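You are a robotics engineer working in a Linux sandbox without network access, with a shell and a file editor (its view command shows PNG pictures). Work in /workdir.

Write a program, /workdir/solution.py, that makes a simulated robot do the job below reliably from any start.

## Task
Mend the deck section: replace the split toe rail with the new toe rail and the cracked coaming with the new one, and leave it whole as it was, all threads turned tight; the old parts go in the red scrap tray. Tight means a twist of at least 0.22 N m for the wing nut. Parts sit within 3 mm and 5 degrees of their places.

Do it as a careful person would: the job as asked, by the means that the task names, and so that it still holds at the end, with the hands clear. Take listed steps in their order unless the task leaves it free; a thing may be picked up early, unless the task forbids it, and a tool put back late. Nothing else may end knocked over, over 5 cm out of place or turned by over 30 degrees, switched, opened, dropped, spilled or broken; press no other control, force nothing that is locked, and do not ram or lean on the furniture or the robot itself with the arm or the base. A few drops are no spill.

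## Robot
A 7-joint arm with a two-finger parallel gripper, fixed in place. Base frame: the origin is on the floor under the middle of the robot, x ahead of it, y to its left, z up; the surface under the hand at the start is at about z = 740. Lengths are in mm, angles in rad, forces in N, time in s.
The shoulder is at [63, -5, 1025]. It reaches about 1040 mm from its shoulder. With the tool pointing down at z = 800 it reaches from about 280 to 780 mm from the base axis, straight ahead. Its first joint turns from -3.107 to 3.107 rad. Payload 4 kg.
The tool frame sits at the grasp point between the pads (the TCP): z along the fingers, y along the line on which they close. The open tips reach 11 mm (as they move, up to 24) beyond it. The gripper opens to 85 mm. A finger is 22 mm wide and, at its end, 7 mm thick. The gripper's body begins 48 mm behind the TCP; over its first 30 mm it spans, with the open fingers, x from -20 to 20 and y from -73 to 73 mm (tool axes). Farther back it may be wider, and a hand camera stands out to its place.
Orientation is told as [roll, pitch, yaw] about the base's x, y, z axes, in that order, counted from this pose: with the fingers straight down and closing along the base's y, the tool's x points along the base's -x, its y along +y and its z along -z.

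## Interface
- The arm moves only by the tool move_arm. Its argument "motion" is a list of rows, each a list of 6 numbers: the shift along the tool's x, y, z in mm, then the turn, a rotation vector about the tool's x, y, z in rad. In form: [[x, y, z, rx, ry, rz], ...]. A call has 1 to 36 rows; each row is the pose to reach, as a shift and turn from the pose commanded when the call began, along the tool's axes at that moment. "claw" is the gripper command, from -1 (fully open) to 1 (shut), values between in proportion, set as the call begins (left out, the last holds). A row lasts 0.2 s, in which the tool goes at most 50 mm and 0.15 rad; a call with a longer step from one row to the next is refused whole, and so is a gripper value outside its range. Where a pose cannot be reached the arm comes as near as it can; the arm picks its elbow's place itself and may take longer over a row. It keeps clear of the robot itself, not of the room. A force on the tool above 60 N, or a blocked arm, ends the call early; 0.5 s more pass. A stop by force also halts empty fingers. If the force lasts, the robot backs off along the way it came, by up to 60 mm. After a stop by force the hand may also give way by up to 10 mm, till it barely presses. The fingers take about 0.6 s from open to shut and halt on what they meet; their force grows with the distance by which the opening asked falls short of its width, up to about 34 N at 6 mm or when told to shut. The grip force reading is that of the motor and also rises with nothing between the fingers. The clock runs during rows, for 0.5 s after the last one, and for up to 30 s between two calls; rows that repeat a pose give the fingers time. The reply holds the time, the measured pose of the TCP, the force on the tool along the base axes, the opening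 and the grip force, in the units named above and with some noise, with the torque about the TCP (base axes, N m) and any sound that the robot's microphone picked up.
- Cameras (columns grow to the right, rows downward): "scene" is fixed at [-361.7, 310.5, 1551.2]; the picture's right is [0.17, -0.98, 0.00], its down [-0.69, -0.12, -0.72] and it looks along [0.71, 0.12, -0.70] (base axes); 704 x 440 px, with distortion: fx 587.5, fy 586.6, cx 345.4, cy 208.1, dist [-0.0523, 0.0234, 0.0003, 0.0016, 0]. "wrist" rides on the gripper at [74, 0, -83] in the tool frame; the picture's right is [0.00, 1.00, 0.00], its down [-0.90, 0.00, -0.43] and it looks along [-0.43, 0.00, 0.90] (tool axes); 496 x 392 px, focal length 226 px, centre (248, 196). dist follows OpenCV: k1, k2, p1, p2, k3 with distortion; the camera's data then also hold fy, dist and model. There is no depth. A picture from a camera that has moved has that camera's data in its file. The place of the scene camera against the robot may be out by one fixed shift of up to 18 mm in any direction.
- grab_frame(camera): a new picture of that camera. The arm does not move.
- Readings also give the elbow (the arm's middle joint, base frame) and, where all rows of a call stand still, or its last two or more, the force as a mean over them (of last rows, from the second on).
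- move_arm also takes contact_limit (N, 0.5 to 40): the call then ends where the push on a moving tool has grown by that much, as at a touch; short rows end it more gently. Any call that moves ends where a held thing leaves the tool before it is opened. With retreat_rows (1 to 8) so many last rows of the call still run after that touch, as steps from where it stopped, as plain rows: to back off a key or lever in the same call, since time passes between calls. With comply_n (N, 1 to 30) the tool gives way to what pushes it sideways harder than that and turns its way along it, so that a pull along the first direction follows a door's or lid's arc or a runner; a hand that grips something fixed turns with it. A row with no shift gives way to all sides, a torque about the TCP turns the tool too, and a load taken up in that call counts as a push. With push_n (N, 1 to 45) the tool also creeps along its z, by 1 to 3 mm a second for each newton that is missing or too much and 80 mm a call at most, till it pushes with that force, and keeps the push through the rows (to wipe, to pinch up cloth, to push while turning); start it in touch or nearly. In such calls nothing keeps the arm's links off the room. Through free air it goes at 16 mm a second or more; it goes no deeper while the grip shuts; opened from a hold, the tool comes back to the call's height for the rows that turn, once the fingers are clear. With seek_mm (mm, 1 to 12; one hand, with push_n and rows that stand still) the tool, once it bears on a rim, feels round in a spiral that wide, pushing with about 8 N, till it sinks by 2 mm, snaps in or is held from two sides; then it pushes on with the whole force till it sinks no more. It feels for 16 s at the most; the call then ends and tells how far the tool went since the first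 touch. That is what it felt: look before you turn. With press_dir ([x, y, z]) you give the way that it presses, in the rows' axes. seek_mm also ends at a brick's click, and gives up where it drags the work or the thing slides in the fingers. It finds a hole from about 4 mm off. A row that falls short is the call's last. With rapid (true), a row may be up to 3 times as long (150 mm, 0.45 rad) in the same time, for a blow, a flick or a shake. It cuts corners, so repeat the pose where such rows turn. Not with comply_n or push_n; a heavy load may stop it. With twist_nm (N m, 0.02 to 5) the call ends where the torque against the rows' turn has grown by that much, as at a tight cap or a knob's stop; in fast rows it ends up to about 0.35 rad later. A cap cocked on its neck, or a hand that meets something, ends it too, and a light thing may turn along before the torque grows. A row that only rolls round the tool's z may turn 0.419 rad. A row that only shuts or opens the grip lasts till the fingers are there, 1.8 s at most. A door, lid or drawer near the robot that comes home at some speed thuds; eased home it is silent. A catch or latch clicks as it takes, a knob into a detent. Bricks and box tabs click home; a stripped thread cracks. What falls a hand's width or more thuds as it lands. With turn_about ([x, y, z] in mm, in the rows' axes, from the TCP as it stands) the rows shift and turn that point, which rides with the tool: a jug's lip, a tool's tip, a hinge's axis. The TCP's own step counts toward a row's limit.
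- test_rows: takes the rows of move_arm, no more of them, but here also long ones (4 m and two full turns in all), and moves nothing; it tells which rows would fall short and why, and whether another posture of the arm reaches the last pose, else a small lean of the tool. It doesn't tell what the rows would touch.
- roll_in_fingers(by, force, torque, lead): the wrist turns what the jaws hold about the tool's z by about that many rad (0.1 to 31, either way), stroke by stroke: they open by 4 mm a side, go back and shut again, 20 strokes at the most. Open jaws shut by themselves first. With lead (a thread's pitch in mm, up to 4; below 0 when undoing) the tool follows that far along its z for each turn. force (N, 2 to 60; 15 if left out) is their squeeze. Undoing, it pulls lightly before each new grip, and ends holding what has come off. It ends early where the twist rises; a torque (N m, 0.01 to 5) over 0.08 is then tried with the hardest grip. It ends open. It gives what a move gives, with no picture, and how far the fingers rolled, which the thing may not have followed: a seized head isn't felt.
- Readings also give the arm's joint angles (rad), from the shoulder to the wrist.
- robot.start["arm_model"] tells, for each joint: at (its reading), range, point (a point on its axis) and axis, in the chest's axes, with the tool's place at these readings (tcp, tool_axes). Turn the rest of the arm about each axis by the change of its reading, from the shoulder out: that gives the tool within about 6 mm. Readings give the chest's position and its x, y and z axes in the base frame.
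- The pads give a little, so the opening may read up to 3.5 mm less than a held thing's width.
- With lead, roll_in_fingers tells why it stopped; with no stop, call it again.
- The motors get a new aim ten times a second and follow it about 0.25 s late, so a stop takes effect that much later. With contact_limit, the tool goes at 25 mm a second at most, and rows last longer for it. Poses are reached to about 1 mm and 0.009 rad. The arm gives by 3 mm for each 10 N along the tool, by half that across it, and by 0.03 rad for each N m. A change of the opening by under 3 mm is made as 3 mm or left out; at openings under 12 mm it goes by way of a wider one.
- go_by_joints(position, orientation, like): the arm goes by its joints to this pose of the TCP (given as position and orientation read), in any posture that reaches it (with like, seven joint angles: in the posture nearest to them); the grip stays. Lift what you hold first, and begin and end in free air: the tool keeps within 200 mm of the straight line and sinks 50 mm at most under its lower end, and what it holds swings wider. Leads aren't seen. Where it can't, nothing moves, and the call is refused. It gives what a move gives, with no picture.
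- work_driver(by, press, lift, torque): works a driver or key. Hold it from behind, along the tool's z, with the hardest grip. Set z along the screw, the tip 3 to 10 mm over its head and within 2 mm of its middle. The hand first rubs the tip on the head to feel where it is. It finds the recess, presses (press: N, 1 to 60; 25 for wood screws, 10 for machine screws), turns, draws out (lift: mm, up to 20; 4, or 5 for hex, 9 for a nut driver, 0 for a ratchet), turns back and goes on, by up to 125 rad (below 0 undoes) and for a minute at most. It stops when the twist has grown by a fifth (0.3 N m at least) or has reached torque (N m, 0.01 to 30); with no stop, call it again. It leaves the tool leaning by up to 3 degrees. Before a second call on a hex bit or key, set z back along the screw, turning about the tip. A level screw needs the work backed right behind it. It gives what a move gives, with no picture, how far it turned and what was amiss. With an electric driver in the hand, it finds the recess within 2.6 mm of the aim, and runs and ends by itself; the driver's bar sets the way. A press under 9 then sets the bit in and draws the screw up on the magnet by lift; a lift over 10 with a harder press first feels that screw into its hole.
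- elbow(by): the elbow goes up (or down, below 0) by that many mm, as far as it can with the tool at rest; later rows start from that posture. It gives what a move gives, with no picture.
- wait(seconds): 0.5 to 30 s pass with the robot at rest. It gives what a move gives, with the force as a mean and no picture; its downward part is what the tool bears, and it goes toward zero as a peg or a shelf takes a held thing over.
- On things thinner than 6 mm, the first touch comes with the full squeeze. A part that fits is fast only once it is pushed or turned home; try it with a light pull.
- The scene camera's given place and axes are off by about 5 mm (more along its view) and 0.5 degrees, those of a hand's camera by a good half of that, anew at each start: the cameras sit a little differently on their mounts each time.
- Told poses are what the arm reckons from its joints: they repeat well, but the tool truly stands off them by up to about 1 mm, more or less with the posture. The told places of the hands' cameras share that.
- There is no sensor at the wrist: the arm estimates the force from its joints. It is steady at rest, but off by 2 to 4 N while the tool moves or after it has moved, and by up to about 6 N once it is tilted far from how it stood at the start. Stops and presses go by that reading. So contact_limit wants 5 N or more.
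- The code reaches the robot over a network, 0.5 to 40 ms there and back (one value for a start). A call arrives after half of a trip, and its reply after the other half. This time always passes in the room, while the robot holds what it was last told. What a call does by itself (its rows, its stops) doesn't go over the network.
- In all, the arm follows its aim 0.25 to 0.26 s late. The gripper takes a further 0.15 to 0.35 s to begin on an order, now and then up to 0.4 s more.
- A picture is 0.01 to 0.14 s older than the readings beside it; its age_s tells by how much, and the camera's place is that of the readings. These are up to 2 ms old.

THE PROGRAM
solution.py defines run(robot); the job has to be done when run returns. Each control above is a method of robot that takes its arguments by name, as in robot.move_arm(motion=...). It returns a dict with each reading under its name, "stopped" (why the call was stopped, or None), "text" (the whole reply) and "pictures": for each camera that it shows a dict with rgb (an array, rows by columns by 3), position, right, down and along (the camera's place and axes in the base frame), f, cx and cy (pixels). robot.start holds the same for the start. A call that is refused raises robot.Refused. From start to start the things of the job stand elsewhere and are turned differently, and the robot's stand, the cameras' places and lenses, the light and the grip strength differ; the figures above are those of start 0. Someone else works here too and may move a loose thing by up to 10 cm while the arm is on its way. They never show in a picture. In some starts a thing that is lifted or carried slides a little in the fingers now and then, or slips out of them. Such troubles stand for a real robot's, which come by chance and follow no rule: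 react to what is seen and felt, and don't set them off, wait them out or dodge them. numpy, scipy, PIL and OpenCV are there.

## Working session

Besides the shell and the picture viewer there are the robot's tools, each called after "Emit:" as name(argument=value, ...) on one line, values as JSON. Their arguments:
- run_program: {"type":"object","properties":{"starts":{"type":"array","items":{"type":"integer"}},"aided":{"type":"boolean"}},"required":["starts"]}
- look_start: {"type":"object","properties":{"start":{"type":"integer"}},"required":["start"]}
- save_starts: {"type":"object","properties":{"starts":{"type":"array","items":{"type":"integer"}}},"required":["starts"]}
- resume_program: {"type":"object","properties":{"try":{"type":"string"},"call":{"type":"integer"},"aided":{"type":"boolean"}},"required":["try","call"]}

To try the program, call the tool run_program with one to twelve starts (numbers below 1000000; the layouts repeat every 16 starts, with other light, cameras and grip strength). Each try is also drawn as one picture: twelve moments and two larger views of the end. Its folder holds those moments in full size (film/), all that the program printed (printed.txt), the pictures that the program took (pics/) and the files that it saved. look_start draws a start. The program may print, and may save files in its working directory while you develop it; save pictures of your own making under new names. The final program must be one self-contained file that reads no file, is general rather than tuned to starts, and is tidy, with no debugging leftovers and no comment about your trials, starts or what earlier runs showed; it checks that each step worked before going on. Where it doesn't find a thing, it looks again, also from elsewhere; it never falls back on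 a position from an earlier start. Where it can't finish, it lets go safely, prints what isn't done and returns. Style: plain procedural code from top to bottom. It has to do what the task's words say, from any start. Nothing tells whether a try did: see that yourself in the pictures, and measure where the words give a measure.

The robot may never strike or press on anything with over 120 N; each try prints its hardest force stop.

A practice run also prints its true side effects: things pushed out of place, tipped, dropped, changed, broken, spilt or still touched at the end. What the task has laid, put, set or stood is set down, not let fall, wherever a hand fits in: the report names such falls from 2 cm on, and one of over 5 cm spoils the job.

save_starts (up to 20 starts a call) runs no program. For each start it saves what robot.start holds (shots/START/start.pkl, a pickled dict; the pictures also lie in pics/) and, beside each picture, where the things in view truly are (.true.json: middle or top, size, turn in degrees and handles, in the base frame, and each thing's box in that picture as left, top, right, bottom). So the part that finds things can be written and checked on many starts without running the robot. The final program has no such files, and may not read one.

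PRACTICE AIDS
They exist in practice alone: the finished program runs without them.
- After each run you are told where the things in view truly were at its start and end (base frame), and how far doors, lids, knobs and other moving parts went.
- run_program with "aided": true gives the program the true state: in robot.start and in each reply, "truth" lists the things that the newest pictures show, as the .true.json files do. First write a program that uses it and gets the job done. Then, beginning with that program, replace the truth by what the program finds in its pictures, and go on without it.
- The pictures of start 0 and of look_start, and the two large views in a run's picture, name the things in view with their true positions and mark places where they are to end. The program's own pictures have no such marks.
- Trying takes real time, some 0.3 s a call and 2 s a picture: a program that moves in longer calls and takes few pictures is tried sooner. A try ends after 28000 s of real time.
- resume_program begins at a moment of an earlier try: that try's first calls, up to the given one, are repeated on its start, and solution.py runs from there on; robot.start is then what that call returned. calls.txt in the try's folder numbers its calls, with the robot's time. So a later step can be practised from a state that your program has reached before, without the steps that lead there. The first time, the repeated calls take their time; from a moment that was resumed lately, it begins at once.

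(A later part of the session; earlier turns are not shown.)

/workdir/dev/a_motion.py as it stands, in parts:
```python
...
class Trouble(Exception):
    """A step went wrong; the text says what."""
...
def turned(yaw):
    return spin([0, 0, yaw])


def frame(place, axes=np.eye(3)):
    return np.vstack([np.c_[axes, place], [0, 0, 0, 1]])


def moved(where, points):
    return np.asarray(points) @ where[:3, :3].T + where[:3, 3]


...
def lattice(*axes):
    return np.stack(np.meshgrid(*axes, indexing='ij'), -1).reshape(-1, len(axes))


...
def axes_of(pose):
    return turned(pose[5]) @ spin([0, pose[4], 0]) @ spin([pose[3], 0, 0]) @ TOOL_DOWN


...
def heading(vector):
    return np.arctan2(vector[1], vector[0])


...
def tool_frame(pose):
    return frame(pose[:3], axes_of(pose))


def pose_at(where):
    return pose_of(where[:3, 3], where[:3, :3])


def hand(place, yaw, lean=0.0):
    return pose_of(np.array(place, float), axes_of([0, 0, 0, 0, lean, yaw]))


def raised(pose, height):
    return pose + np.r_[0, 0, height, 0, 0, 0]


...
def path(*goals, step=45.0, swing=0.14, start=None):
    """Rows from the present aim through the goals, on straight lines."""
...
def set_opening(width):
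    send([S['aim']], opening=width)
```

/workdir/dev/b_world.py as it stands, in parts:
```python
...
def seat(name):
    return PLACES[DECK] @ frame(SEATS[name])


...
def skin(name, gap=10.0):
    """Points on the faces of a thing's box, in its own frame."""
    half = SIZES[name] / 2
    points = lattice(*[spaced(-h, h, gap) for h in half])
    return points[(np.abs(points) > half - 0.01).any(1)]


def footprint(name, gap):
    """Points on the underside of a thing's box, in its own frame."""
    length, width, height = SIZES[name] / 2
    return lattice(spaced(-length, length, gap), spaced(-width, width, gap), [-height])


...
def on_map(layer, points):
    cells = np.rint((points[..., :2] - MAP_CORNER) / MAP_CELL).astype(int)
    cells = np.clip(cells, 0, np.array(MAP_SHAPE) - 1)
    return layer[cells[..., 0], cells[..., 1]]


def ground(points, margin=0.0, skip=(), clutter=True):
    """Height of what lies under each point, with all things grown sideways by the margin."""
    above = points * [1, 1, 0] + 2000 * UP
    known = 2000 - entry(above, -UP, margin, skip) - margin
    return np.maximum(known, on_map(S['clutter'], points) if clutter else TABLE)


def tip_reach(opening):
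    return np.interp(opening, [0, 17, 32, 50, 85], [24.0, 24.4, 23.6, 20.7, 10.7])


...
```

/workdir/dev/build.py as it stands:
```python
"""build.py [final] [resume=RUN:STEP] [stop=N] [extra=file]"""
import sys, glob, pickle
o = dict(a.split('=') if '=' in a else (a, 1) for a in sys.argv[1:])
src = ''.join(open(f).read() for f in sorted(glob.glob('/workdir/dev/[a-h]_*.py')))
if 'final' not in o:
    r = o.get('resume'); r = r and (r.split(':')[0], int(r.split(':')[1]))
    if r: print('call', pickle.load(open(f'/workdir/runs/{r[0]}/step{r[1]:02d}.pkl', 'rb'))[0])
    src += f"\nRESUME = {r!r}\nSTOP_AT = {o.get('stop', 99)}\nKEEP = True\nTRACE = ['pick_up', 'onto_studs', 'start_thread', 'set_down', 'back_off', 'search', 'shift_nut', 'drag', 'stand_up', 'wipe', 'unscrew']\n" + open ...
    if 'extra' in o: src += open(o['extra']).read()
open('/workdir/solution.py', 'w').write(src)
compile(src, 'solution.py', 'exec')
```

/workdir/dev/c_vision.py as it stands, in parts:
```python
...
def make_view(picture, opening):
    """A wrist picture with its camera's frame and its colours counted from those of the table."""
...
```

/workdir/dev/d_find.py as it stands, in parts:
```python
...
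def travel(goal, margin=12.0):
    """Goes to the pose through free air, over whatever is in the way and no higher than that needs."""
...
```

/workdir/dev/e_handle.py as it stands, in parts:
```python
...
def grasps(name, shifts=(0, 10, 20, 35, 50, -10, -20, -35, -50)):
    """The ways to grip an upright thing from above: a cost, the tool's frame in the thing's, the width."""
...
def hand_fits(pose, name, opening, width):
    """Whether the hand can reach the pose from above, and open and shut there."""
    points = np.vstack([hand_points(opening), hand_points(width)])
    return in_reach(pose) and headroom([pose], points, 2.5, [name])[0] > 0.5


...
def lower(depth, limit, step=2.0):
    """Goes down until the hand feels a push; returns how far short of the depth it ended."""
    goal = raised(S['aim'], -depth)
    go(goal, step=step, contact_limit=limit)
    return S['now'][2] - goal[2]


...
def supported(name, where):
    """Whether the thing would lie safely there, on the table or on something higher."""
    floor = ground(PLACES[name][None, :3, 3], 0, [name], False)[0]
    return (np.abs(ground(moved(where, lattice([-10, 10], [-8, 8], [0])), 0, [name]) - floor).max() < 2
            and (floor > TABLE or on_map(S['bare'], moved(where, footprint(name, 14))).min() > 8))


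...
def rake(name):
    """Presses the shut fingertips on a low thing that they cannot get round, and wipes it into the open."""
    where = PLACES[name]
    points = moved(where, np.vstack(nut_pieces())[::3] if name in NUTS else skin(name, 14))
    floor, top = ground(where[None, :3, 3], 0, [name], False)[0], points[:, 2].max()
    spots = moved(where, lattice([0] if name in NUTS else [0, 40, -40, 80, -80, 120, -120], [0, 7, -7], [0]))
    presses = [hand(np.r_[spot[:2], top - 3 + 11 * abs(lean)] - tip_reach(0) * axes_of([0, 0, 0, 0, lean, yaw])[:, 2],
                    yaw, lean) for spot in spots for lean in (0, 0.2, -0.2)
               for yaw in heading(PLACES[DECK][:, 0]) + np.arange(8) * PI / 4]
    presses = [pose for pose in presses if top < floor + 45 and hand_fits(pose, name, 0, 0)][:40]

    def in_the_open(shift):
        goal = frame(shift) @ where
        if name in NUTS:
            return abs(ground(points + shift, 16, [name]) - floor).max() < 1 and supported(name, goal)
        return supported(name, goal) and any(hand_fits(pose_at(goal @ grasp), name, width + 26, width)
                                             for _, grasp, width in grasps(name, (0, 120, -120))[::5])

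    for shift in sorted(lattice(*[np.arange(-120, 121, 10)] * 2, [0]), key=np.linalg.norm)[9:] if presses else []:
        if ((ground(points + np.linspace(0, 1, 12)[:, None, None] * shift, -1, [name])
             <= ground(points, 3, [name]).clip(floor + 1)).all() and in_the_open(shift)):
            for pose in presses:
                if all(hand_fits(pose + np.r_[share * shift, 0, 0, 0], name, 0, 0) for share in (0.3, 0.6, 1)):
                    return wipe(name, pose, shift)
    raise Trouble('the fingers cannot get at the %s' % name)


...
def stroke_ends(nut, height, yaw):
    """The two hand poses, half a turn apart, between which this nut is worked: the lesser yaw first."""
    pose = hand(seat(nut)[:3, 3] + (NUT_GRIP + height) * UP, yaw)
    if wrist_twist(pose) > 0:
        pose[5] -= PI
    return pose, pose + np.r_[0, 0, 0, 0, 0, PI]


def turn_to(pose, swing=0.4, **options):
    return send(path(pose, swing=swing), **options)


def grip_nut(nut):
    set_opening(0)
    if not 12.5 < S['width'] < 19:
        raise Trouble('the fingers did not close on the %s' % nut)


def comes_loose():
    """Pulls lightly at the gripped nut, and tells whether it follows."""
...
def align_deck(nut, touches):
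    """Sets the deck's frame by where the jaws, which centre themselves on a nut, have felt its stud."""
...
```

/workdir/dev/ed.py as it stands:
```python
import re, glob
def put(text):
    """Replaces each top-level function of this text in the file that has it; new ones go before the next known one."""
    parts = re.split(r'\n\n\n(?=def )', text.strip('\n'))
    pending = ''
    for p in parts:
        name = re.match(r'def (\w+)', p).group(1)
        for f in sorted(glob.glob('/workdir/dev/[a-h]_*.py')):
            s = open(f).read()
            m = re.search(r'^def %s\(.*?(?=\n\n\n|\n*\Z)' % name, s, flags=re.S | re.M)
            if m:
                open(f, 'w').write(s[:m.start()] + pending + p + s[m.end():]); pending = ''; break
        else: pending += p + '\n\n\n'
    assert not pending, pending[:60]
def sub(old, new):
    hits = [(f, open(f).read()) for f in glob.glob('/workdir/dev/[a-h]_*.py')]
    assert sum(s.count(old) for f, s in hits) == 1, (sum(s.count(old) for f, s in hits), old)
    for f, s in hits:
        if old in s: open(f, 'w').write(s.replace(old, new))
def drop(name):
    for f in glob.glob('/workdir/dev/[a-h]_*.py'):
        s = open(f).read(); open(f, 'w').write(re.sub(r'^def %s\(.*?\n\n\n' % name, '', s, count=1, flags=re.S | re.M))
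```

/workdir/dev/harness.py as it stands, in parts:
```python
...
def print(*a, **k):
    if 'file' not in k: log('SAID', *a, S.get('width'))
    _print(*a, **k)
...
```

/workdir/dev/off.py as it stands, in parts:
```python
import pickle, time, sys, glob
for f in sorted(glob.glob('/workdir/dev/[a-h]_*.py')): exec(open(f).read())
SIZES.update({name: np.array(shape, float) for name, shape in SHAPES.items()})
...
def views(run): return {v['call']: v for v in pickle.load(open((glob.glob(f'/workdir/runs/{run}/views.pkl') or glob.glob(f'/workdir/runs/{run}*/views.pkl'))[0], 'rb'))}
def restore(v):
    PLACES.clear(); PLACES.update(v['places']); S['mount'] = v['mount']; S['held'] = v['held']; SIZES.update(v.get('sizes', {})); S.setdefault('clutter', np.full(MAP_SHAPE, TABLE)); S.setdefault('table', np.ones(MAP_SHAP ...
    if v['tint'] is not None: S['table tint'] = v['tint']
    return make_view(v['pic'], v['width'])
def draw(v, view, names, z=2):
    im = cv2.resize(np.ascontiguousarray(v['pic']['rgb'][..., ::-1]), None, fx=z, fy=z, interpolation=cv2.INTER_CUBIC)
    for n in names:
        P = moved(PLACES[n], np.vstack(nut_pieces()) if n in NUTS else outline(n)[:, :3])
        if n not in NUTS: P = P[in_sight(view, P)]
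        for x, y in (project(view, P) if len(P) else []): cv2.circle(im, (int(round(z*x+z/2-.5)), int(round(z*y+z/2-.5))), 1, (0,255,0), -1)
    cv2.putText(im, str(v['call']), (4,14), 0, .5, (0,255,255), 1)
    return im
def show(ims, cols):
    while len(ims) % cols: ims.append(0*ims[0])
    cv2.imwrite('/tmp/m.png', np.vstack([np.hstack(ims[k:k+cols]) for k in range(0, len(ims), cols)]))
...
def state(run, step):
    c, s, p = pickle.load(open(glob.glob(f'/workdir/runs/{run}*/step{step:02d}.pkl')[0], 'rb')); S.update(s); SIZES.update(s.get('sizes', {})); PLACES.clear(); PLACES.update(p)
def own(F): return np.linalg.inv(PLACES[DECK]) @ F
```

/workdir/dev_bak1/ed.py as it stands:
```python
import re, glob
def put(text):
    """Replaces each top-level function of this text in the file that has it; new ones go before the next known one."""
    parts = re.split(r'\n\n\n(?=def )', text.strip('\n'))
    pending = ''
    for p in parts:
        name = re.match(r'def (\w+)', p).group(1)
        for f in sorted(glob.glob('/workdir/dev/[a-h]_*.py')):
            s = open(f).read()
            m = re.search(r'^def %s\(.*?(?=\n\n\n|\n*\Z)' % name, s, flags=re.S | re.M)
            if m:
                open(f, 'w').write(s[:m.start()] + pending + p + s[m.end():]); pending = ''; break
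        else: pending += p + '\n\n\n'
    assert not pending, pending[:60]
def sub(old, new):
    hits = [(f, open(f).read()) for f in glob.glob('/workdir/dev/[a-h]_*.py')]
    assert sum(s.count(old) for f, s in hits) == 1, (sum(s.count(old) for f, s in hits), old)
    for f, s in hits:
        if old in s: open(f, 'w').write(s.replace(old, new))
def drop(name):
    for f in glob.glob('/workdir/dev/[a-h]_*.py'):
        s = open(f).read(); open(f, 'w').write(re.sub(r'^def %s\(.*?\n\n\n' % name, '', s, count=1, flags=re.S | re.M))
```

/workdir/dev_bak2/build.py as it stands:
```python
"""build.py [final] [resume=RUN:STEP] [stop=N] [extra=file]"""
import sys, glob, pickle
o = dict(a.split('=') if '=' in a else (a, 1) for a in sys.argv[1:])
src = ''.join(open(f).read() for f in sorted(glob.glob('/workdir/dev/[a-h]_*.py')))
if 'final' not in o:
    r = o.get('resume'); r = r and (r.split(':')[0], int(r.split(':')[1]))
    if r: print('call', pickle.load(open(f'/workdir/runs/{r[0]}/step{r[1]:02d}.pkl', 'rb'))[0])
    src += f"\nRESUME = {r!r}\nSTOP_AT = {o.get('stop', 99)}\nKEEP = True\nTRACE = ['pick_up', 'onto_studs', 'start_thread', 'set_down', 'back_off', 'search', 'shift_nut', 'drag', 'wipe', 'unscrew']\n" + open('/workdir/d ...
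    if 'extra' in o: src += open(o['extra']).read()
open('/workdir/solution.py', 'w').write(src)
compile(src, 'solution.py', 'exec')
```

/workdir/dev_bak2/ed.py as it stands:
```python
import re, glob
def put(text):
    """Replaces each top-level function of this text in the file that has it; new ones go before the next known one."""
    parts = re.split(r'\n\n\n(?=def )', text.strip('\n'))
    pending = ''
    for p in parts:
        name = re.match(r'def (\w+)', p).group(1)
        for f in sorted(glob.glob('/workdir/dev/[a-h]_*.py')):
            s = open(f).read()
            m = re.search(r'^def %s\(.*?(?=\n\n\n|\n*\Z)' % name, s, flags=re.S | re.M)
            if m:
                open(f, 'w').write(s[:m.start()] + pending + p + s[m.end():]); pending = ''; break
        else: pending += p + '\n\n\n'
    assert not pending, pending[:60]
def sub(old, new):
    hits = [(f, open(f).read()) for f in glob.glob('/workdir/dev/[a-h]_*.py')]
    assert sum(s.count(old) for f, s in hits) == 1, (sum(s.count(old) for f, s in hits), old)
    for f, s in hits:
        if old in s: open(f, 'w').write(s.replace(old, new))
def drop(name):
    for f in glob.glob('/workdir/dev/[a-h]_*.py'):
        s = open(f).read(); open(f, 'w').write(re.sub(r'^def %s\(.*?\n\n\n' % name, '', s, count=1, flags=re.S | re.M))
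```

```bash
cd /workdir; cat > /tmp/e.py <<'E'
import sys; sys.path.insert(0,'/workdir/dev')
from ed import *
put('''def lifted_off(nut):
    """Lifts the gripped nut off its stud if it is free of the thread, and tells whether it was."""
    if PLACES[nut][2, 3] - seat(nut)[2, 3] < THREAD - 1.5 or not comes_loose():
        return False
    S.update(held=nut, opening=44.0, sway=SWAY, grasp=tool_frame(np.array([0, 0, NUT_GRIP, 0, 0, 0])))
    S['screwed'].discard(nut)
    S['rested'].pop(nut, None)
    go(raised(S['aim'], 20), step=10)
    return True


def unscrew(nut):
    """Undoes the nut by half turns, and lifts it off its stud."""
    yaw, touches = heading(PLACES[nut][:, 0]), []
    risen = PLACES[nut][2, 3] - seat(nut)[2, 3]
    set_opening(TURNING_GAP)
    travel(raised(stroke_ends(nut, risen, yaw)[0], 30), 8)
    if lower(30, 12, step=5) > 3:
        raise Trouble('the fingers struck something at the %s' % nut)
    for stroke in range(26):
        grip_nut(nut)
        if stroke == 0 and lifted_off(nut):
            return
        start = stroke_ends(nut, risen, yaw)[0]
        risen = min(risen + PITCH / 2, THREAD)
        end = stroke_ends(nut, risen, yaw)[1]
        if stroke in (1, 2):
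            touches.append(S['now'])
            turn_to((start + end) / 2)
            touches.append(S['now'])
        if not turn_to(end):
            raise Trouble('the %s does not turn' % nut)
        PLACES[nut] = frame(seat(nut)[:3, 3] + risen * UP, turned(yaw))
        if stroke == 2:
            align_deck(nut, touches + [S['now']])
        if lifted_off(nut):
            return
        set_opening(TURNING_GAP)
        turn_to(stroke_ends(nut, risen, yaw)[0])
    raise Trouble('the %s does not come off' % nut)
''')
E
python /tmp/e.py; cat > /tmp/t.py <<'E'
exec(open('/workdir/dev/off.py').read())
state('032_start47',5); v=views('032_start47'); k=[c for c in v if 380<c<=393]; 
last=v[max(v)]; restore(last); name=TRACK; where=PLACES[name]; print(own(where))
ims=[]
for c in k: view=make_view(v[c]['pic'],v[c]['width']); ims.append(draw(v[c],view,[TRACK],1)[:335])
show(ims,2)
points=moved(where,skin(name,14)); top=points[:,2].max(); print(top)
spots = moved(where, lattice([0, 40, -40, 80, -80, 120, -120], [0, 7, -7], [0]))
presses = [hand(np.r_[spot[:2], top - 3 + 11 * abs(lean)] - tip_reach(0) * axes_of([0, 0, 0, 0, lean, yaw])[:, 2], yaw, lean) for spot in spots for lean in (0, 0.2, -0.2) for yaw in heading(PLACES[DECK][:, 0]) + np.arange(8) * PI / 4]
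print(sum(hand_fits(p,name,0,0) for p in presses))
for d in (20,30,40,50):
    shift=np.array([-d,0,0.]); goal=frame(shift)@where
    print(d,(ground(points + np.linspace(0, 1, 12)[:, None, None] * shift, -1, [name]) <= ground(points, 3, [name]).clip(741)).all(),supported(name,goal),on_map(S['bare'], moved(goal, footprint(name, 14))).min(),[hand_fits(pose_at(goal @ grasp), name, width + 26, width) for _, grasp, width in grasps(name, (0, 120, -120))[::5]])
E
python /tmp/t.py
```

```text
[[   1.      0.03   -0.07   23.24]
 [  -0.04    0.96   -0.27 -109.34]
 [   0.06    0.27    0.96   -5.2 ]
 [   0.      0.      0.      1.  ]]
771.740792909044
174
20 True True 40.0 [False, False, False, False, False, False]
30 True True 32.0 [False, False, False, False, False, False]
40 True True 20.0 [False, False, False, False, False, False]
50 True True 12.0 [False, False, False, False, False, False]
```

View /tmp/m.png

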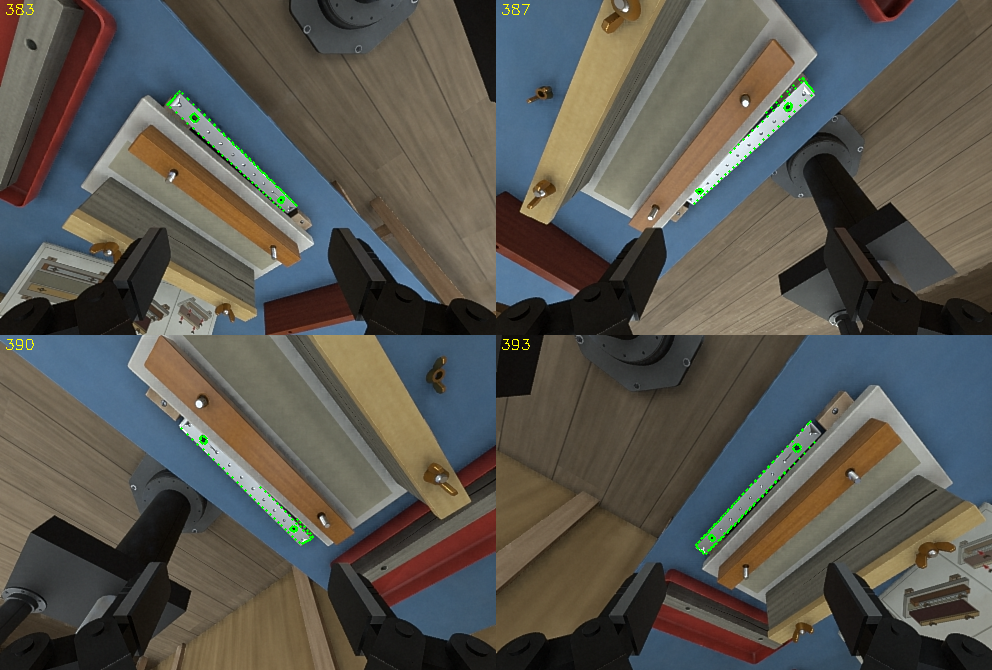

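```bash
cd /workdir; cat > /tmp/e.py <<'E'
import sys; sys.path.insert(0,'/workdir/dev')
from ed import *
sub('''    spots = moved(where, lattice([0] if name in NUTS else [0, 40, -40, 80, -80, 120, -120], [0, 7, -7], [0]))
    presses = [hand(np.r_[spot[:2], top - 3 + 11 * abs(lean)] - tip_reach(0) * axes_of([0, 0, 0, 0, lean, yaw])[:, 2],
                    yaw, lean) for spot in spots for lean in (0, 0.2, -0.2)
               for yaw in heading(PLACES[DECK][:, 0]) + np.arange(8) * PI / 4]
    presses = [pose for pose in presses if top < floor + 45 and hand_fits(pose, name, 0, 0)][:40]

    def in_the_open(shift):
        goal = frame(shift) @ where
''','''    spots = moved(where, lattice([0, 40, -40, 80, -80, 120, -120], [0, 7, -7], [SIZES[name][2] / 2]))
    if name in NUTS:
        spots = [np.r_[spot[:2], top] for spot in moved(where, lattice([0], [0, 7, -7], [0]))]
    presses = [hand(spot + (11 * abs(lean) - 3) * UP - tip_reach(0) * axes_of([0, 0, 0, 0, lean, yaw])[:, 2], yaw, lean)
               for spot in spots for lean in (0, 0.2, -0.2)
               for yaw in heading(PLACES[DECK][:, 0]) + np.arange(8) * PI / 4]
    presses = [pose for pose in presses if top < floor + 45 and hand_fits(pose, name, 0, 0)][:40]

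    def in_the_open(shift):
        goal = frame(np.r_[where[:2, 3], floor + SIZES[name][2] / 2] + shift, turned(heading(where[:, 0])))
''')
E
python /tmp/e.py; python - <<'E'
exec(open('/workdir/dev/off.py').read())
state('032_start47',5); v=views('032_start47'); restore(v[max(v)]); wipe=lambda n,p,s:print('  wipe',p,PLACES[DECK][:3,:3].T@s); rake(TRACK)
E
python dev/build.py
```

```text
  wipe [512.56 -23.33 781.6    0.     0.    -1.57] [  0.03 -40.     0.  ]
```

Emit:
run_program(starts=[35,48,49,50,51,52,53,54,55,56,57,58], aided=true)

```text
start 35: the program ran to its end; ended at 1681 s after 936 calls; force stops 0; side effects: none; picture: runs/035_start35/film.png
truly, at the start (base frame, mm): new toe rail middle [260.0, 457.0, 759.0], turned 37.0 degrees; sheet track middle [401.0, 260.0, 825.0], turned -45.0 degrees; new coaming middle [136.0, 624.0, 782.0], turned 57.0 degrees; coaming cap middle [479.0, 337.0, 872.0], turned -45.0 degrees; wing nut middle [330.0, 330.0, 840.0], turned -45.0 degrees; wing nut middle [472.0, 189.0, 840.0], turned -45.0 degrees; wing nut middle [408.0, 408.0, 888.0], turned -45.0 degrees; wing nut middle [549.0, 267.0, 888.0], turned -45.0 degrees; split toe rail middle [401.0, 260.0, 801.0], turned -45.0 degrees; cracked coaming middle [479.0, 337.0, 824.0], turned -45.0 degrees; red scrap tray top [689.0, 103.0, 744.0], turned -45.0 degrees
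truly, at the end (base frame, mm): new toe rail middle [401.0, 260.0, 801.0], turned -45.0 degrees; sheet track middle [401.0, 260.0, 825.0], turned -45.0 degrees; new coaming middle [480.0, 337.0, 824.0], turned 135.0 degrees; coaming cap middle [479.0, 338.0, 872.0], turned -45.0 degrees; wing nut middle [330.0, 330.0, 840.0], turned -93.0 degrees; wing nut middle [472.0, 189.0, 840.0], turned -87.0 degrees; wing nut middle [408.0, 408.0, 888.0], turned 91.0 degrees; wing nut middle [549.0, 267.0, 888.0], turned 94.0 degrees; split toe rail middle [664.0, 128.0, 763.0], turned 45.0 degrees; cracked coaming middle [716.0, 78.0, 786.0], turned -135.0 degrees; red scrap tray top [689.0, 103.0, 744.0], turned -45.0 degrees
Trouble: the sheet track slipped out of the fingers.
Trouble: the wing nut 2 slipped out of the fingers.
Trouble: the wing nut 2 slipped out of the fingers.
The deck section is mended.

start 48: the program ran to its end; ended at 1509 s after 853 calls; force stops 0; side effects: none; picture: runs/035_start48/film.png
truly, at the start (base frame, mm): new toe rail middle [205.0, 627.0, 759.0], turned 49.0 degrees; sheet track middle [295.0, 366.0, 825.0], turned -45.0 degrees; new coaming middle [156.0, 725.0, 782.0], turned 32.0 degrees; coaming cap middle [373.0, 443.0, 872.0], turned -45.0 degrees; wing nut middle [224.0, 436.0, 840.0], turned -45.0 degrees; wing nut middle [366.0, 295.0, 840.0], turned -45.0 degrees; wing nut middle [302.0, 514.0, 888.0], turned -45.0 degrees; wing nut middle [443.0, 373.0, 888.0], turned -45.0 degrees; split toe rail middle [295.0, 366.0, 801.0], turned -45.0 degrees; cracked coaming middle [373.0, 443.0, 824.0], turned -45.0 degrees; red scrap tray top [583.0, 209.0, 744.0], turned -45.0 degrees
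truly, at the end (base frame, mm): new toe rail middle [296.0, 366.0, 801.0], turned 135.0 degrees; sheet track middle [294.0, 366.0, 825.0], turned -45.0 degrees; new coaming middle [372.0, 444.0, 824.0], turned -45.0 degrees; coaming cap middle [373.0, 443.0, 872.0], turned -45.0 degrees; wing nut middle [224.0, 436.0, 840.0], turned 94.0 degrees; wing nut middle [366.0, 295.0, 840.0], turned 90.0 degrees; wing nut middle [302.0, 514.0, 888.0], turned 92.0 degrees; wing nut middle [443.0, 373.0, 888.0], turned 91.0 degrees; split toe rail middle [559.0, 235.0, 763.0], turned -135.0 degrees; cracked coaming middle [612.0, 183.0, 786.0], turned -134.0 degrees; red scrap tray top [583.0, 209.0, 744.0], turned -45.0 degrees; red scrap tray middle [583.0, 209.0, 757.0], turned -45.0 degrees
Trouble: the sheet track is not where it seemed to be.
The deck section is mended.

start 49: the program ran to its end; ended at 1546 s after 860 calls; force stops 0; side effects: none; picture: runs/035_start49/film.png
truly, at the start (base frame, mm): new toe rail middle [271.0, 483.0, 759.0], turned 47.0 degrees; sheet track middle [401.0, 260.0, 825.0], turned -45.0 degrees; new coaming middle [276.0, 670.0, 782.0], turned 67.0 degrees; coaming cap middle [479.0, 337.0, 872.0], turned -45.0 degrees; wing nut middle [330.0, 330.0, 840.0], turned -45.0 degrees; wing nut middle [472.0, 189.0, 840.0], turned -45.0 degrees; wing nut middle [408.0, 408.0, 888.0], turned -45.0 degrees; wing nut middle [549.0, 267.0, 888.0], turned -45.0 degrees; split toe rail middle [401.0, 260.0, 801.0], turned -45.0 degrees; cracked coaming middle [479.0, 337.0, 824.0], turned -45.0 degrees; red scrap tray top [689.0, 103.0, 744.0], turned -45.0 degrees; red scrap tray middle [689.0, 103.0, 757.0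], turned -45.0 degrees
truly, at the end (base frame, mm): new toe rail middle [401.0, 260.0, 801.0], turned -45.0 degrees; sheet track middle [401.0, 260.0, 825.0], turned -45.0 degrees; new coaming middle [480.0, 337.0, 824.0], turned 135.0 degrees; coaming cap middle [479.0, 337.0, 872.0], turned -45.0 degrees; wing nut middle [330.0, 330.0, 840.0], turned 87.0 degrees; wing nut middle [472.0, 189.0, 840.0], turned -93.0 degrees; wing nut middle [408.0, 408.0, 888.0], turned 96.0 degrees; wing nut middle [549.0, 267.0, 888.0], turned -80.0 degrees; split toe rail middle [665.0, 129.0, 763.0], turned 45.0 degrees; cracked coaming middle [714.0, 78.0, 786.0], turned -135.0 degrees; red scrap tray top [689.0, 103.0, 744.0], turned -45.0 degrees
Trouble: the wing nut 2 slipped out of the fingers.
The deck section is mended.

start 50: the program ran to its end; ended at 1514 s after 830 calls; force stops 0; side effects: none; picture: runs/035_start50/film.png
truly, at the start (base frame, mm): new toe rail middle [270.0, 567.0, 759.0], turned -160.0 degrees; sheet track middle [401.0, 330.0, 825.0], turned -45.0 degrees; new coaming middle [159.0, 674.0, 782.0], turned 36.0 degrees; coaming cap middle [479.0, 408.0, 872.0], turned -45.0 degrees; wing nut middle [330.0, 401.0, 840.0], turned -45.0 degrees; wing nut middle [472.0, 260.0, 840.0], turned -45.0 degrees; wing nut middle [408.0, 479.0, 888.0], turned -45.0 degrees; wing nut middle [549.0, 337.0, 888.0], turned -45.0 degrees; split toe rail middle [401.0, 330.0, 801.0], turned -45.0 degrees; cracked coaming middle [479.0, 408.0, 824.0], turned -45.0 degrees; red scrap tray top [689.0, 173.0, 744.0], turned -45.0 degrees
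truly, at the end (base frame, mm): new toe rail middle [401.0, 331.0, 801.0], turned 135.0 degrees; sheet track middle [400.0, 331.0, 825.0], turned -45.0 degrees; new coaming middle [479.0, 409.0, 824.0], turned -45.0 degrees; coaming cap middle [479.0, 408.0, 872.0], turned -45.0 degrees; wing nut middle [330.0, 401.0, 840.0], turned 92.0 degrees; wing nut middle [472.0, 260.0, 840.0], turned 90.0 degrees; wing nut middle [408.0, 479.0, 888.0], turned -87.0 degrees; wing nut middle [549.0, 337.0, 888.0], turned 104.0 degrees; split toe rail middle [665.0, 199.0, 763.0], turned -135.0 degrees; cracked coaming middle [715.0, 148.0, 786.0], turned -135.0 degrees; red scrap tray top [689.0, 173.0, 744.0], turned -45.0 degrees
The deck section is mended.

start 51: the program ran to its end; ended at 1553 s after 862 calls; force stops 0; side effects: none; picture: runs/035_start51/film.png
truly, at the start (base frame, mm): new toe rail middle [260.0, 457.0, 759.0], turned 37.0 degrees; sheet track middle [401.0, 260.0, 825.0], turned -45.0 degrees; new coaming middle [136.0, 624.0, 782.0], turned 57.0 degrees; coaming cap middle [479.0, 337.0, 872.0], turned -45.0 degrees; wing nut middle [330.0, 330.0, 840.0], turned -45.0 degrees; wing nut middle [472.0, 189.0, 840.0], turned -45.0 degrees; wing nut middle [408.0, 408.0, 888.0], turned -45.0 degrees; split toe rail middle [401.0, 260.0, 801.0], turned -45.0 degrees; cracked coaming middle [479.0, 337.0, 824.0], turned -45.0 degrees; red scrap tray top [689.0, 103.0, 744.0], turned -45.0 degrees
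truly, at the end (base frame, mm): new toe rail middle [401.0, 260.0, 801.0], turned -45.0 degrees; sheet track middle [400.0, 260.0, 825.0], turned -45.0 degrees; coaming cap middle [478.0, 338.0, 872.0], turned -45.0 degrees; wing nut middle [330.0, 330.0, 840.0], turned 86.0 degrees; wing nut middle [472.0, 189.0, 840.0], turned -85.0 degrees; wing nut middle [408.0, 408.0, 888.0], turned 91.0 degrees; wing nut middle [549.0, 267.0, 888.0], turned 91.0 degrees; split toe rail middle [665.0, 128.0, 763.0], turned 45.0 degrees; cracked coaming middle [715.0, 77.0, 786.0], turned -135.0 degrees; red scrap tray top [689.0, 103.0, 744.0], turned -45.0 degrees
Trouble: the new toe rail is not where it seemed to be.
Trouble: the coaming cap slipped out of the fingers.
The deck section is mended.

start 52: the program ran to its end; ended at 1540 s after 825 calls; force stops 0; side effects: none; picture: runs/035_start52/film.png
truly, at the start (base frame, mm): new toe rail middle [181.0, 524.0, 759.0], turned -52.0 degrees; sheet track middle [401.0, 401.0, 825.0], turned -45.0 degrees; new coaming middle [302.0, 805.0, 782.0], turned 89.0 degrees; coaming cap middle [479.0, 479.0, 872.0], turned -45.0 degrees; wing nut middle [330.0, 472.0, 840.0], turned -45.0 degrees; wing nut middle [472.0, 330.0, 840.0], turned -45.0 degrees; wing nut middle [408.0, 549.0, 888.0], turned -45.0 degrees; wing nut middle [549.0, 408.0, 888.0], turned -45.0 degrees; split toe rail middle [401.0, 401.0, 801.0], turned -45.0 degrees; cracked coaming middle [479.0, 479.0, 824.0], turned -45.0 degrees; red scrap tray top [689.0, 244.0, 744.0], turned -45.0 degrees; red scrap tray middle [689.0, 244.0, 757.0], turned -45.0 degrees
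truly, at the end (base frame, mm): new toe rail middle [402.0, 400.0, 801.0], turned -45.0 degrees; sheet track middle [400.0, 401.0, 825.0], turned -45.0 degrees; new coaming middle [480.0, 478.0, 824.0], turned 135.0 degrees; coaming cap middle [479.0, 478.0, 872.0], turned -45.0 degrees; wing nut middle [330.0, 472.0, 840.0], turned 94.0 degrees; wing nut middle [472.0, 330.0, 840.0], turned -87.0 degrees; wing nut middle [408.0, 549.0, 888.0], turned 89.0 degrees; wing nut middle [549.0, 408.0, 888.0], turned -88.0 degrees; split toe rail middle [665.0, 270.0, 763.0], turned -135.0 degrees; cracked coaming middle [716.0, 218.0, 786.0], turned -134.0 degrees; red scrap tray top [689.0, 244.0, 744.0], turned -45.0 degrees; red scrap tray middle [689.0, 244.0, 757.0], turned -45.0 degrees
The deck section is mended.

start 53: the program ran to its end; ended at 1504 s after 825 calls; force stops 0; side effects: none; picture: runs/035_start53/film.png
truly, at the start (base frame, mm): new toe rail middle [254.0, 566.0, 759.0], turned 43.0 degrees; sheet track middle [401.0, 330.0, 825.0], turned -45.0 degrees; new coaming middle [195.0, 698.0, 782.0], turned 78.0 degrees; coaming cap middle [479.0, 408.0, 872.0], turned -45.0 degrees; wing nut middle [330.0, 401.0, 840.0], turned -45.0 degrees; wing nut middle [472.0, 260.0, 840.0], turned -45.0 degrees; wing nut middle [408.0, 479.0, 888.0], turned -45.0 degrees; wing nut middle [549.0, 337.0, 888.0], turned -45.0 degrees; split toe rail middle [401.0, 330.0, 801.0], turned -45.0 degrees; cracked coaming middle [479.0, 408.0, 824.0], turned -45.0 degrees; red scrap tray top [689.0, 173.0, 744.0], turned -45.0 degrees
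truly, at the end (base frame, mm): new toe rail middle [401.0, 331.0, 801.0], turned -45.0 degrees; sheet track middle [401.0, 330.0, 825.0], turned -45.0 degrees; new coaming middle [479.0, 407.0, 824.0], turned 135.0 degrees; coaming cap middle [479.0, 409.0, 872.0], turned -45.0 degrees; wing nut middle [330.0, 401.0, 840.0], turned 94.0 degrees; wing nut middle [472.0, 260.0, 840.0], turned 94.0 degrees; wing nut middle [408.0, 479.0, 888.0], turned 88.0 degrees; wing nut middle [549.0, 337.0, 888.0], turned -81.0 degrees; split toe rail middle [665.0, 199.0, 763.0], turned -135.0 degrees; cracked coaming middle [717.0, 149.0, 786.0], turned -135.0 degrees; red scrap tray top [689.0, 173.0, 744.0], turned -45.0 degrees
The deck section is mended.

start 54: the program ran to its end; ended at 1504 s after 821 calls; force stops 0; side effects: none; picture: runs/035_start54/film.png
truly, at the start (base frame, mm): new toe rail middle [247.0, 580.0, 759.0], turned 31.0 degrees; sheet track middle [401.0, 330.0, 825.0], turned -45.0 degrees; new coaming middle [274.0, 756.0, 782.0], turned 50.0 degrees; coaming cap middle [479.0, 408.0, 872.0], turned -45.0 degrees; wing nut middle [330.0, 401.0, 840.0], turned -45.0 degrees; wing nut middle [472.0, 260.0, 840.0], turned -45.0 degrees; wing nut middle [408.0, 479.0, 888.0], turned -45.0 degrees; wing nut middle [549.0, 337.0, 888.0], turned -45.0 degrees; split toe rail middle [401.0, 330.0, 801.0], turned -45.0 degrees; cracked coaming middle [479.0, 408.0, 824.0], turned -45.0 degrees; red scrap tray top [689.0, 173.0, 744.0], turned -45.0 degrees
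truly, at the end (base frame, mm): new toe rail middle [401.0, 331.0, 801.0], turned -45.0 degrees; sheet track middle [401.0, 331.0, 825.0], turned -45.0 degrees; new coaming middle [480.0, 408.0, 824.0], turned 135.0 degrees; coaming cap middle [479.0, 409.0, 872.0], turned -45.0 degrees; wing nut middle [330.0, 401.0, 840.0], turned 91.0 degrees; wing nut middle [472.0, 260.0, 840.0], turned 86.0 degrees; wing nut middle [408.0, 479.0, 888.0], turned 92.0 degrees; wing nut middle [549.0, 337.0, 888.0], turned 97.0 degrees; split toe rail middle [666.0, 199.0, 763.0], turned -135.0 degrees; cracked coaming middle [717.0, 148.0, 786.0], turned -134.0 degrees; red scrap tray top [689.0, 173.0, 744.0], turned -45.0 degrees
The deck section is mended.

start 55: the program ran to its end; ended at 1509 s after 854 calls; force stops 0; side effects: none; picture: runs/035_start55/film.png
truly, at the start (base frame, mm): new toe rail middle [358.0, 515.0, 759.0], turned 23.0 degrees; sheet track middle [472.0, 260.0, 825.0], turned -45.0 degrees; new coaming middle [208.0, 603.0, 782.0], turned -156.0 degrees; coaming cap middle [549.0, 337.0, 872.0], turned -45.0 degrees; wing nut middle [401.0, 330.0, 840.0], turned -45.0 degrees; wing nut middle [542.0, 189.0, 840.0], turned -45.0 degrees; wing nut middle [479.0, 408.0, 888.0], turned -45.0 degrees; wing nut middle [620.0, 267.0, 888.0], turned -45.0 degrees; split toe rail middle [472.0, 260.0, 801.0], turned -45.0 degrees; cracked coaming middle [549.0, 337.0, 824.0], turned -45.0 degrees; red scrap tray top [760.0, 103.0, 744.0], turned -45.0 degrees
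truly, at the end (base frame, mm): new toe rail middle [472.0, 260.0, 801.0], turned -45.0 degrees; sheet track middle [472.0, 260.0, 825.0], turned -45.0 degrees; new coaming middle [550.0, 338.0, 824.0], turned 135.0 degrees; coaming cap middle [550.0, 338.0, 872.0], turned -45.0 degrees; wing nut middle [401.0, 330.0, 840.0], turned 87.0 degrees; wing nut middle [542.0, 189.0, 840.0], turned -85.0 degrees; wing nut middle [479.0, 408.0, 888.0], turned 94.0 degrees; wing nut middle [620.0, 267.0, 888.0], turned 93.0 degrees; split toe rail middle [734.0, 128.0, 763.0], turned 45.0 degrees; cracked coaming middle [785.0, 78.0, 786.0], turned 45.0 degrees; red scrap tray top [760.0, 103.0, 744.0], turned -45.0 degrees
Trouble: the wing nut 2 slipped out of the fingers.
The deck section is mended.

start 56: the program ran to its end; ended at 1484 s after 831 calls; force stops 0; side effects: none; picture: runs/035_start56/film.png
truly, at the start (base frame, mm): new toe rail middle [325.0, 671.0, 759.0], turned 38.0 degrees; sheet track middle [366.0, 366.0, 825.0], turned -45.0 degrees; new coaming middle [218.0, 755.0, 782.0], turned 23.0 degrees; coaming cap middle [443.0, 443.0, 872.0], turned -45.0 degrees; wing nut middle [295.0, 436.0, 840.0], turned -45.0 degrees; wing nut middle [436.0, 295.0, 840.0], turned -45.0 degrees; wing nut middle [373.0, 514.0, 888.0], turned -45.0 degrees; wing nut middle [514.0, 373.0, 888.0], turned -45.0 degrees; split toe rail middle [366.0, 366.0, 801.0], turned -45.0 degrees; cracked coaming middle [443.0, 443.0, 824.0], turned -45.0 degrees; red scrap tray top [654.0, 209.0, 744.0], turned -45.0 degrees
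truly, at the end (base frame, mm): new toe rail middle [365.0, 366.0, 801.0], turned -45.0 degrees; sheet track middle [366.0, 365.0, 825.0], turned -45.0 degrees; new coaming middle [443.0, 444.0, 824.0], turned -45.0 degrees; coaming cap middle [444.0, 444.0, 872.0], turned -45.0 degrees; wing nut middle [295.0, 436.0, 840.0], turned 92.0 degrees; wing nut middle [436.0, 295.0, 840.0], turned 94.0 degrees; wing nut middle [373.0, 514.0, 888.0], turned 96.0 degrees; wing nut middle [514.0, 373.0, 888.0], turned 89.0 degrees; split toe rail middle [629.0, 234.0, 763.0], turned -135.0 degrees; cracked coaming middle [679.0, 184.0, 786.0], turned -135.0 degrees; red scrap tray top [654.0, 209.0, 744.0], turned -45.0 degrees; red scrap tray middle [654.0, 209.0, 757.0], turned -45.0 degrees
The deck section is mended.

start 57: the program ran to its end; ended at 1527 s after 827 calls; force stops 0; side effects: none; picture: runs/035_start57/film.png
truly, at the start (base frame, mm): new toe rail middle [406.0, 532.0, 759.0], turned 44.0 degrees; sheet track middle [507.0, 295.0, 825.0], turned -45.0 degrees; new coaming middle [350.0, 617.0, 782.0], turned -135.0 degrees; coaming cap middle [585.0, 373.0, 872.0], turned -45.0 degrees; wing nut middle [436.0, 366.0, 840.0], turned -45.0 degrees; wing nut middle [578.0, 224.0, 840.0], turned -45.0 degrees; wing nut middle [514.0, 443.0, 888.0], turned -45.0 degrees; wing nut middle [655.0, 302.0, 888.0], turned -45.0 degrees; split toe rail middle [507.0, 295.0, 801.0], turned -45.0 degrees; cracked coaming middle [585.0, 373.0, 824.0], turned -45.0 degrees; red scrap tray top [795.0, 138.0, 744.0], turned -45.0 degrees
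truly, at the end (base frame, mm): new toe rail middle [507.0, 296.0, 801.0], turned -45.0 degrees; sheet track middle [507.0, 296.0, 825.0], turned -45.0 degrees; new coaming middle [585.0, 372.0, 824.0], turned 135.0 degrees; coaming cap middle [584.0, 373.0, 872.0], turned -45.0 degrees; wing nut middle [436.0, 366.0, 840.0], turned 82.0 degrees; wing nut middle [578.0, 224.0, 840.0], turned 93.0 degrees; wing nut middle [514.0, 443.0, 888.0], turned 94.0 degrees; wing nut middle [655.0, 302.0, 888.0], turned -84.0 degrees; split toe rail middle [770.0, 165.0, 763.0], turned 45.0 degrees; cracked coaming middle [822.0, 112.0, 786.0], turned 45.0 degrees; red scrap tray top [795.0, 138.0, 744.0], turned -45.0 degrees
The deck section is mended.

start 58: the program ran to its end; ended at 1539 s after 838 calls; force stops 0; side effects: none; picture: runs/035_start58/film.png
truly, at the start (base frame, mm): new toe rail middle [200.0, 607.0, 759.0], turned 55.0 degrees; sheet track middle [330.0, 401.0, 825.0], turned -45.0 degrees; new coaming middle [175.0, 765.0, 782.0], turned 54.0 degrees; coaming cap middle [408.0, 479.0, 872.0], turned -45.0 degrees; wing nut middle [260.0, 472.0, 840.0], turned -45.0 degrees; wing nut middle [401.0, 330.0, 840.0], turned -45.0 degrees; wing nut middle [337.0, 549.0, 888.0], turned -45.0 degrees; wing nut middle [479.0, 408.0, 888.0], turned -45.0 degrees; split toe rail middle [330.0, 401.0, 801.0], turned -45.0 degrees; cracked coaming middle [408.0, 479.0, 824.0], turned -45.0 degrees; red scrap tray top [619.0, 244.0, 744.0], turned -45.0 degrees; red scrap tray middle [619.0, 244.0, 757.0], turned -45.0 degrees
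truly, at the end (base frame, mm): new toe rail middle [330.0, 402.0, 801.0], turned 135.0 degrees; sheet track middle [331.0, 401.0, 825.0], turned -45.0 degrees; new coaming middle [408.0, 478.0, 824.0], turned 135.0 degrees; coaming cap middle [408.0, 479.0, 872.0], turned -45.0 degrees; wing nut middle [260.0, 472.0, 840.0], turned -89.0 degrees; wing nut middle [401.0, 330.0, 840.0], turned -84.0 degrees; wing nut middle [337.0, 549.0, 888.0], turned 86.0 degrees; wing nut middle [479.0, 408.0, 888.0], turned -89.0 degrees; split toe rail middle [595.0, 270.0, 763.0], turned -135.0 degrees; cracked coaming middle [645.0, 219.0, 786.0], turned -135.0 degrees; red scrap tray top [619.0, 244.0, 744.0], turned -45.0 degrees; red scrap tray middle [619.0, 244.0, 757.0], turned -45.0 degrees
Trouble: the wing nut 3 does not turn.
The deck section is mended.
```

```bash
cd /workdir; python dev/lg.py 035 | cut -c1-150 | grep -v "^tight\|mended" | head -90
```

```text
## 035_start35  936   1681 
s  33 50 fit new coaming q 0.29 at [-457.1 66. 21. ] yaw 102 up 1.00 err [55.2 0.7 0. ] 0.2 tilt 0 
s5  267 437 ! move_arm stopped in row 1: the held thing left the tool; the commanded pose is [566.8, 384.1, 785.2] w 0.0 []
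s5  267 437 SAID Trouble: the sheet track slipped out of the fingers. 0.0
s5  282 455 NOTE tumbled sheet track 4 Q 1.05 side False at [ 19.1 147.3 -16. ] yaw 179 up 1.00 err [ 0.6 -0.1 0. ] 0.3 tilt 0 3s
s7  391 660 ! move_arm stopped in row 17: the held thing left the tool; the commanded pose is [344.3, 361.5, 889.8] w 0.0 ['heard: thud']
s7  391 660 SAID Trouble: the wing nut 2 slipped out of the fingers. 0.0
s7  403 679 > search wing nut 2
s7  407 685 > shift_nut wing nut 2
s7  432 722 ! move_arm stopped in row 9: the held thing left the tool; the commanded pose is [304.4, 377.8, 880.7] w 0.0 []
s7  432 722 SAID Trouble: the wing nut 2 slipped out of the fingers. 0.0
s7  444 741 > search wing nut 2
s7  448 751 fit_nut wing nut 2 q 0.24 at [-151.7 -103. -10.5] yaw 29 up 1.00 err [-121.9 -110.6 -137.5] 29.4 tilt 0 
s7  448 751 fit_nut wing nut 2 q 0.24 at [-151.8 -103. -10.5] yaw 29 up 1.00 err [-120.7 -111.8 -137.5] 28.8 tilt 0 
s7  448 751 fit_nut wing nut 2 q 0.25 at [-141.5 -103.8 8. ] yaw -3 up -0.14 err [-34.1 -95.8 173.7] -2.7 tilt 0 
s7  451 755 > shift_nut wing nut 2
## 035_start48  853   1509 
s5  259 418 fit sheet track q 0.00 at [ 60.7 -145.2 -16. ] yaw 0 up 1.00 err [ 45.1 -12.5 0. ] 0.2 tilt 0 
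s5  259 418 SAID Trouble: the sheet track is not where it seemed to be. 48.4
s5  264 423 > drag sheet track
s5  284 455 NOTE tumbled sheet track 4 Q 0.94 side False at [ 28. -145.9 -16. ] yaw 180 up 1.00 err [ 0.9 -0.4 0. ] 0.0 tilt 0 3s
s11  621 1100 fit cracked coaming q 0.75 at [-4.7 53.9 63. ] yaw -0 up 1.00 err [-5.3 0.8 0. ] -0.0 tilt 0 
s12  667 1162 fit new coaming q 0.50 at [-0.7 54.9 63. ] yaw -0 up 1.00 err [0. 1.8 0. ] -0.1 tilt 0 
s12  667 1162 fit new coaming q 0.45 at [21.6 59.2 21. ] yaw 0 up 1.00 err [ 22.4 6. -42. ] 0.1 tilt 0 
s12  667 1162 fit new coaming q 0.23 at [-78.1 58.7 21. ] yaw 0 up 1.00 err [-77.3 5.8 -42. ] 0.2 tilt 0 
## 035_start49  860   1546 
s1  165 313 ! move_arm stopped in row 16: the held thing left the tool; the commanded pose is [482.7, 468.8, 794.9] w 0.0 ['heard: thud']
s1  165 313 SAID Trouble: the wing nut 2 slipped out of the fingers. 0.0
s1  176 331 > search wing nut 2
s14  677 1180 fit_nut wing nut 3 q 0.00 at [ 90.2 206.3 -10.5] yaw 66 up 1.00 err [-84.2 16.3 -0.5] 89.0 tilt 0 
s14  686 1192 > search wing nut 3
s14  689 1196 > shift_nut wing nut 3
## 035_start50  830   1514 
s  32 52 fit new coaming q 0.32 at [-405.4 69.2 21. ] yaw 81 up 1.00 err [55.9 0.1 0. ] -0.2 tilt 0 
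s  32 52 fit new coaming q 0.58 at [-414.3 13.8 21. ] yaw 81 up 1.00 err [-0.2 0.1 0. ] -0.1 tilt 0 
s  32 52 fit new coaming q 0.10 at [-396.8 122.2 21. ] yaw 81 up 1.00 err [109.6 0.2 0. ] -0.3 tilt 0 
s  35 56 fit new coaming q 0.23 at [-411.5 27.4 21. ] yaw 81 up 1.00 err [13.6 -0.5 0. ] -0.1 tilt 0 
s10  582 1076 in hand coaming cap True n 27 q 0.40 at [ -0.2 53.7 150.6] yaw 0 up 1.00 err [-0. 0.3 -0.4] 0.1 tilt 0
## 035_start51  862   1553 
s  31 43 fit new coaming q 0.56 at [-445.5 12.5 21. ] yaw 102 up 1.00 err [ 0.1 -0. 0. ] 0.3 tilt 0 
s1  169 310 lower wing nut 2 short 7.8 w 14.8 touch at [-180.1 171.6 -10.6] yaw -0 up 1.00 err [-250.3 316.4 -2.4] 22.8 tilt 0 
s4  236 397 fit new toe rail q 0.00 at [-243. -17.4 -2. ] yaw 81 up 1.00 err [-31.1 -37.4 0. ] 0.3 tilt 0 
s4  236 397 fit new toe rail q 0.15 at [-262.7 99.8 -2. ] yaw 81 up 1.00 err [81.7 -0.3 0. ] 0.3 tilt 0 
s4  236 397 fit new toe rail q 0.00 at [-290.6 -82.2 -2. ] yaw 81 up 1.00 err [-102.4 -0.2 0. ] 0.3 tilt 0 
s4  236 397 SAID Trouble: the new toe rail is not where it seemed to be. 56.4
s4  241 402 fit new toe rail q 0.20 at [-246.6 -10. -2. ] yaw 81 up 1.00 err [-24.3 -32.8 0. ] 0.2 tilt 0 
s8  497 899 lower wing nut 3 short 12.3 w 13.6 touch at [-210.2 136.4 -5.7] yaw -0 up 1.00 err [-110.6 193.7 -84.1] 48.9 tilt 0 
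s9  568 1042 lower wing nut 4 short 7.4 w 14.8 touch at [-140.2 208.2 -10.6] yaw -0 up 1.00 err [70.1 72. -0.4] 21.9 tilt 0 
s10  586 1066 in hand coaming cap True n 27 q 0.39 at [ 0. 53.6 150.7] yaw 0 up 1.00 err [ 0.3 -0.1 -0.3] -0.0 tilt 0
s13  665 1179 ! move_arm stopped in row 2: the held thing left the tool; the commanded pose is [553.4, 397.7, 785.6] w 0.0 []
s13  665 1179 SAID Trouble: the coaming cap slipped out of the fingers. 0.0
s13  682 1200 NOTE tumbled coaming cap 4 Q 0.99 side False at [ -0.5 149.9 -15. ] yaw -1 up 1.00 err [-0.2 0.1 0. ] -0.2 tilt 0 2s
s13  697 1224 in hand coaming cap True n 27 q 0.43 at [ 0.2 53. 162.1] yaw -0 up 1.00 err [0.5 0.7 0.1] -0.1 tilt 0
## 035_start52  825   1540 
## 035_start53  825   1504 
## 035_start54  821   1504 
## 035_start55  854   1509 
s7  358 594 ! move_arm stopped in row 6: the held thing left the tool; the commanded pose is [533.0, 440.3, 917.6] w 0.0 ['heard: thud']
s7  358 594 SAID Trouble: the wing nut 2 slipped out of the fingers. 0.0
s7  369 611 > search wing nut 2
s7  373 616 > shift_nut wing nut 2
## 035_start56  831   1484 
s7  350 598 fit_nut wing nut 2 q 0.00 at [-252.8 -74.5 -10.5] yaw 67 up 1.00 err [-15.8 -96. -0.5] 86.6 tilt 0 
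s7  359 611 > search wing nut 2
## 035_start57  827   1527 
s2  187 357 in hand sheet track True n 1 q 1.00 at [ 1.6 -57. 101.8] yaw 0 up 1.00 err [ 3.6 -0.8 -0.2] 0.3 tilt 0
s3  208 381 fit split toe rail q 0.60 at [ 2.7 -56.9 40. ] yaw 0 up 1.00 err [ 4.7 -0.8 0. ] 0.3 tilt 0 
s11  624 1147 fit cracked coaming q 0.90 at [351.4 34.1 25. ] yaw 91 up 1.00 err [-3.9 -1. 0. ] 0.5 tilt 0 
## 035_start58  838   1539 
s8  472 873 ! move_arm stopped in row 8: the held thing left the tool; the commanded pose is [474.9, 426.7, 916.8] w 0.0 []
s8  472 873 SAID Trouble: the wing nut 3 does not turn. 0.0
```

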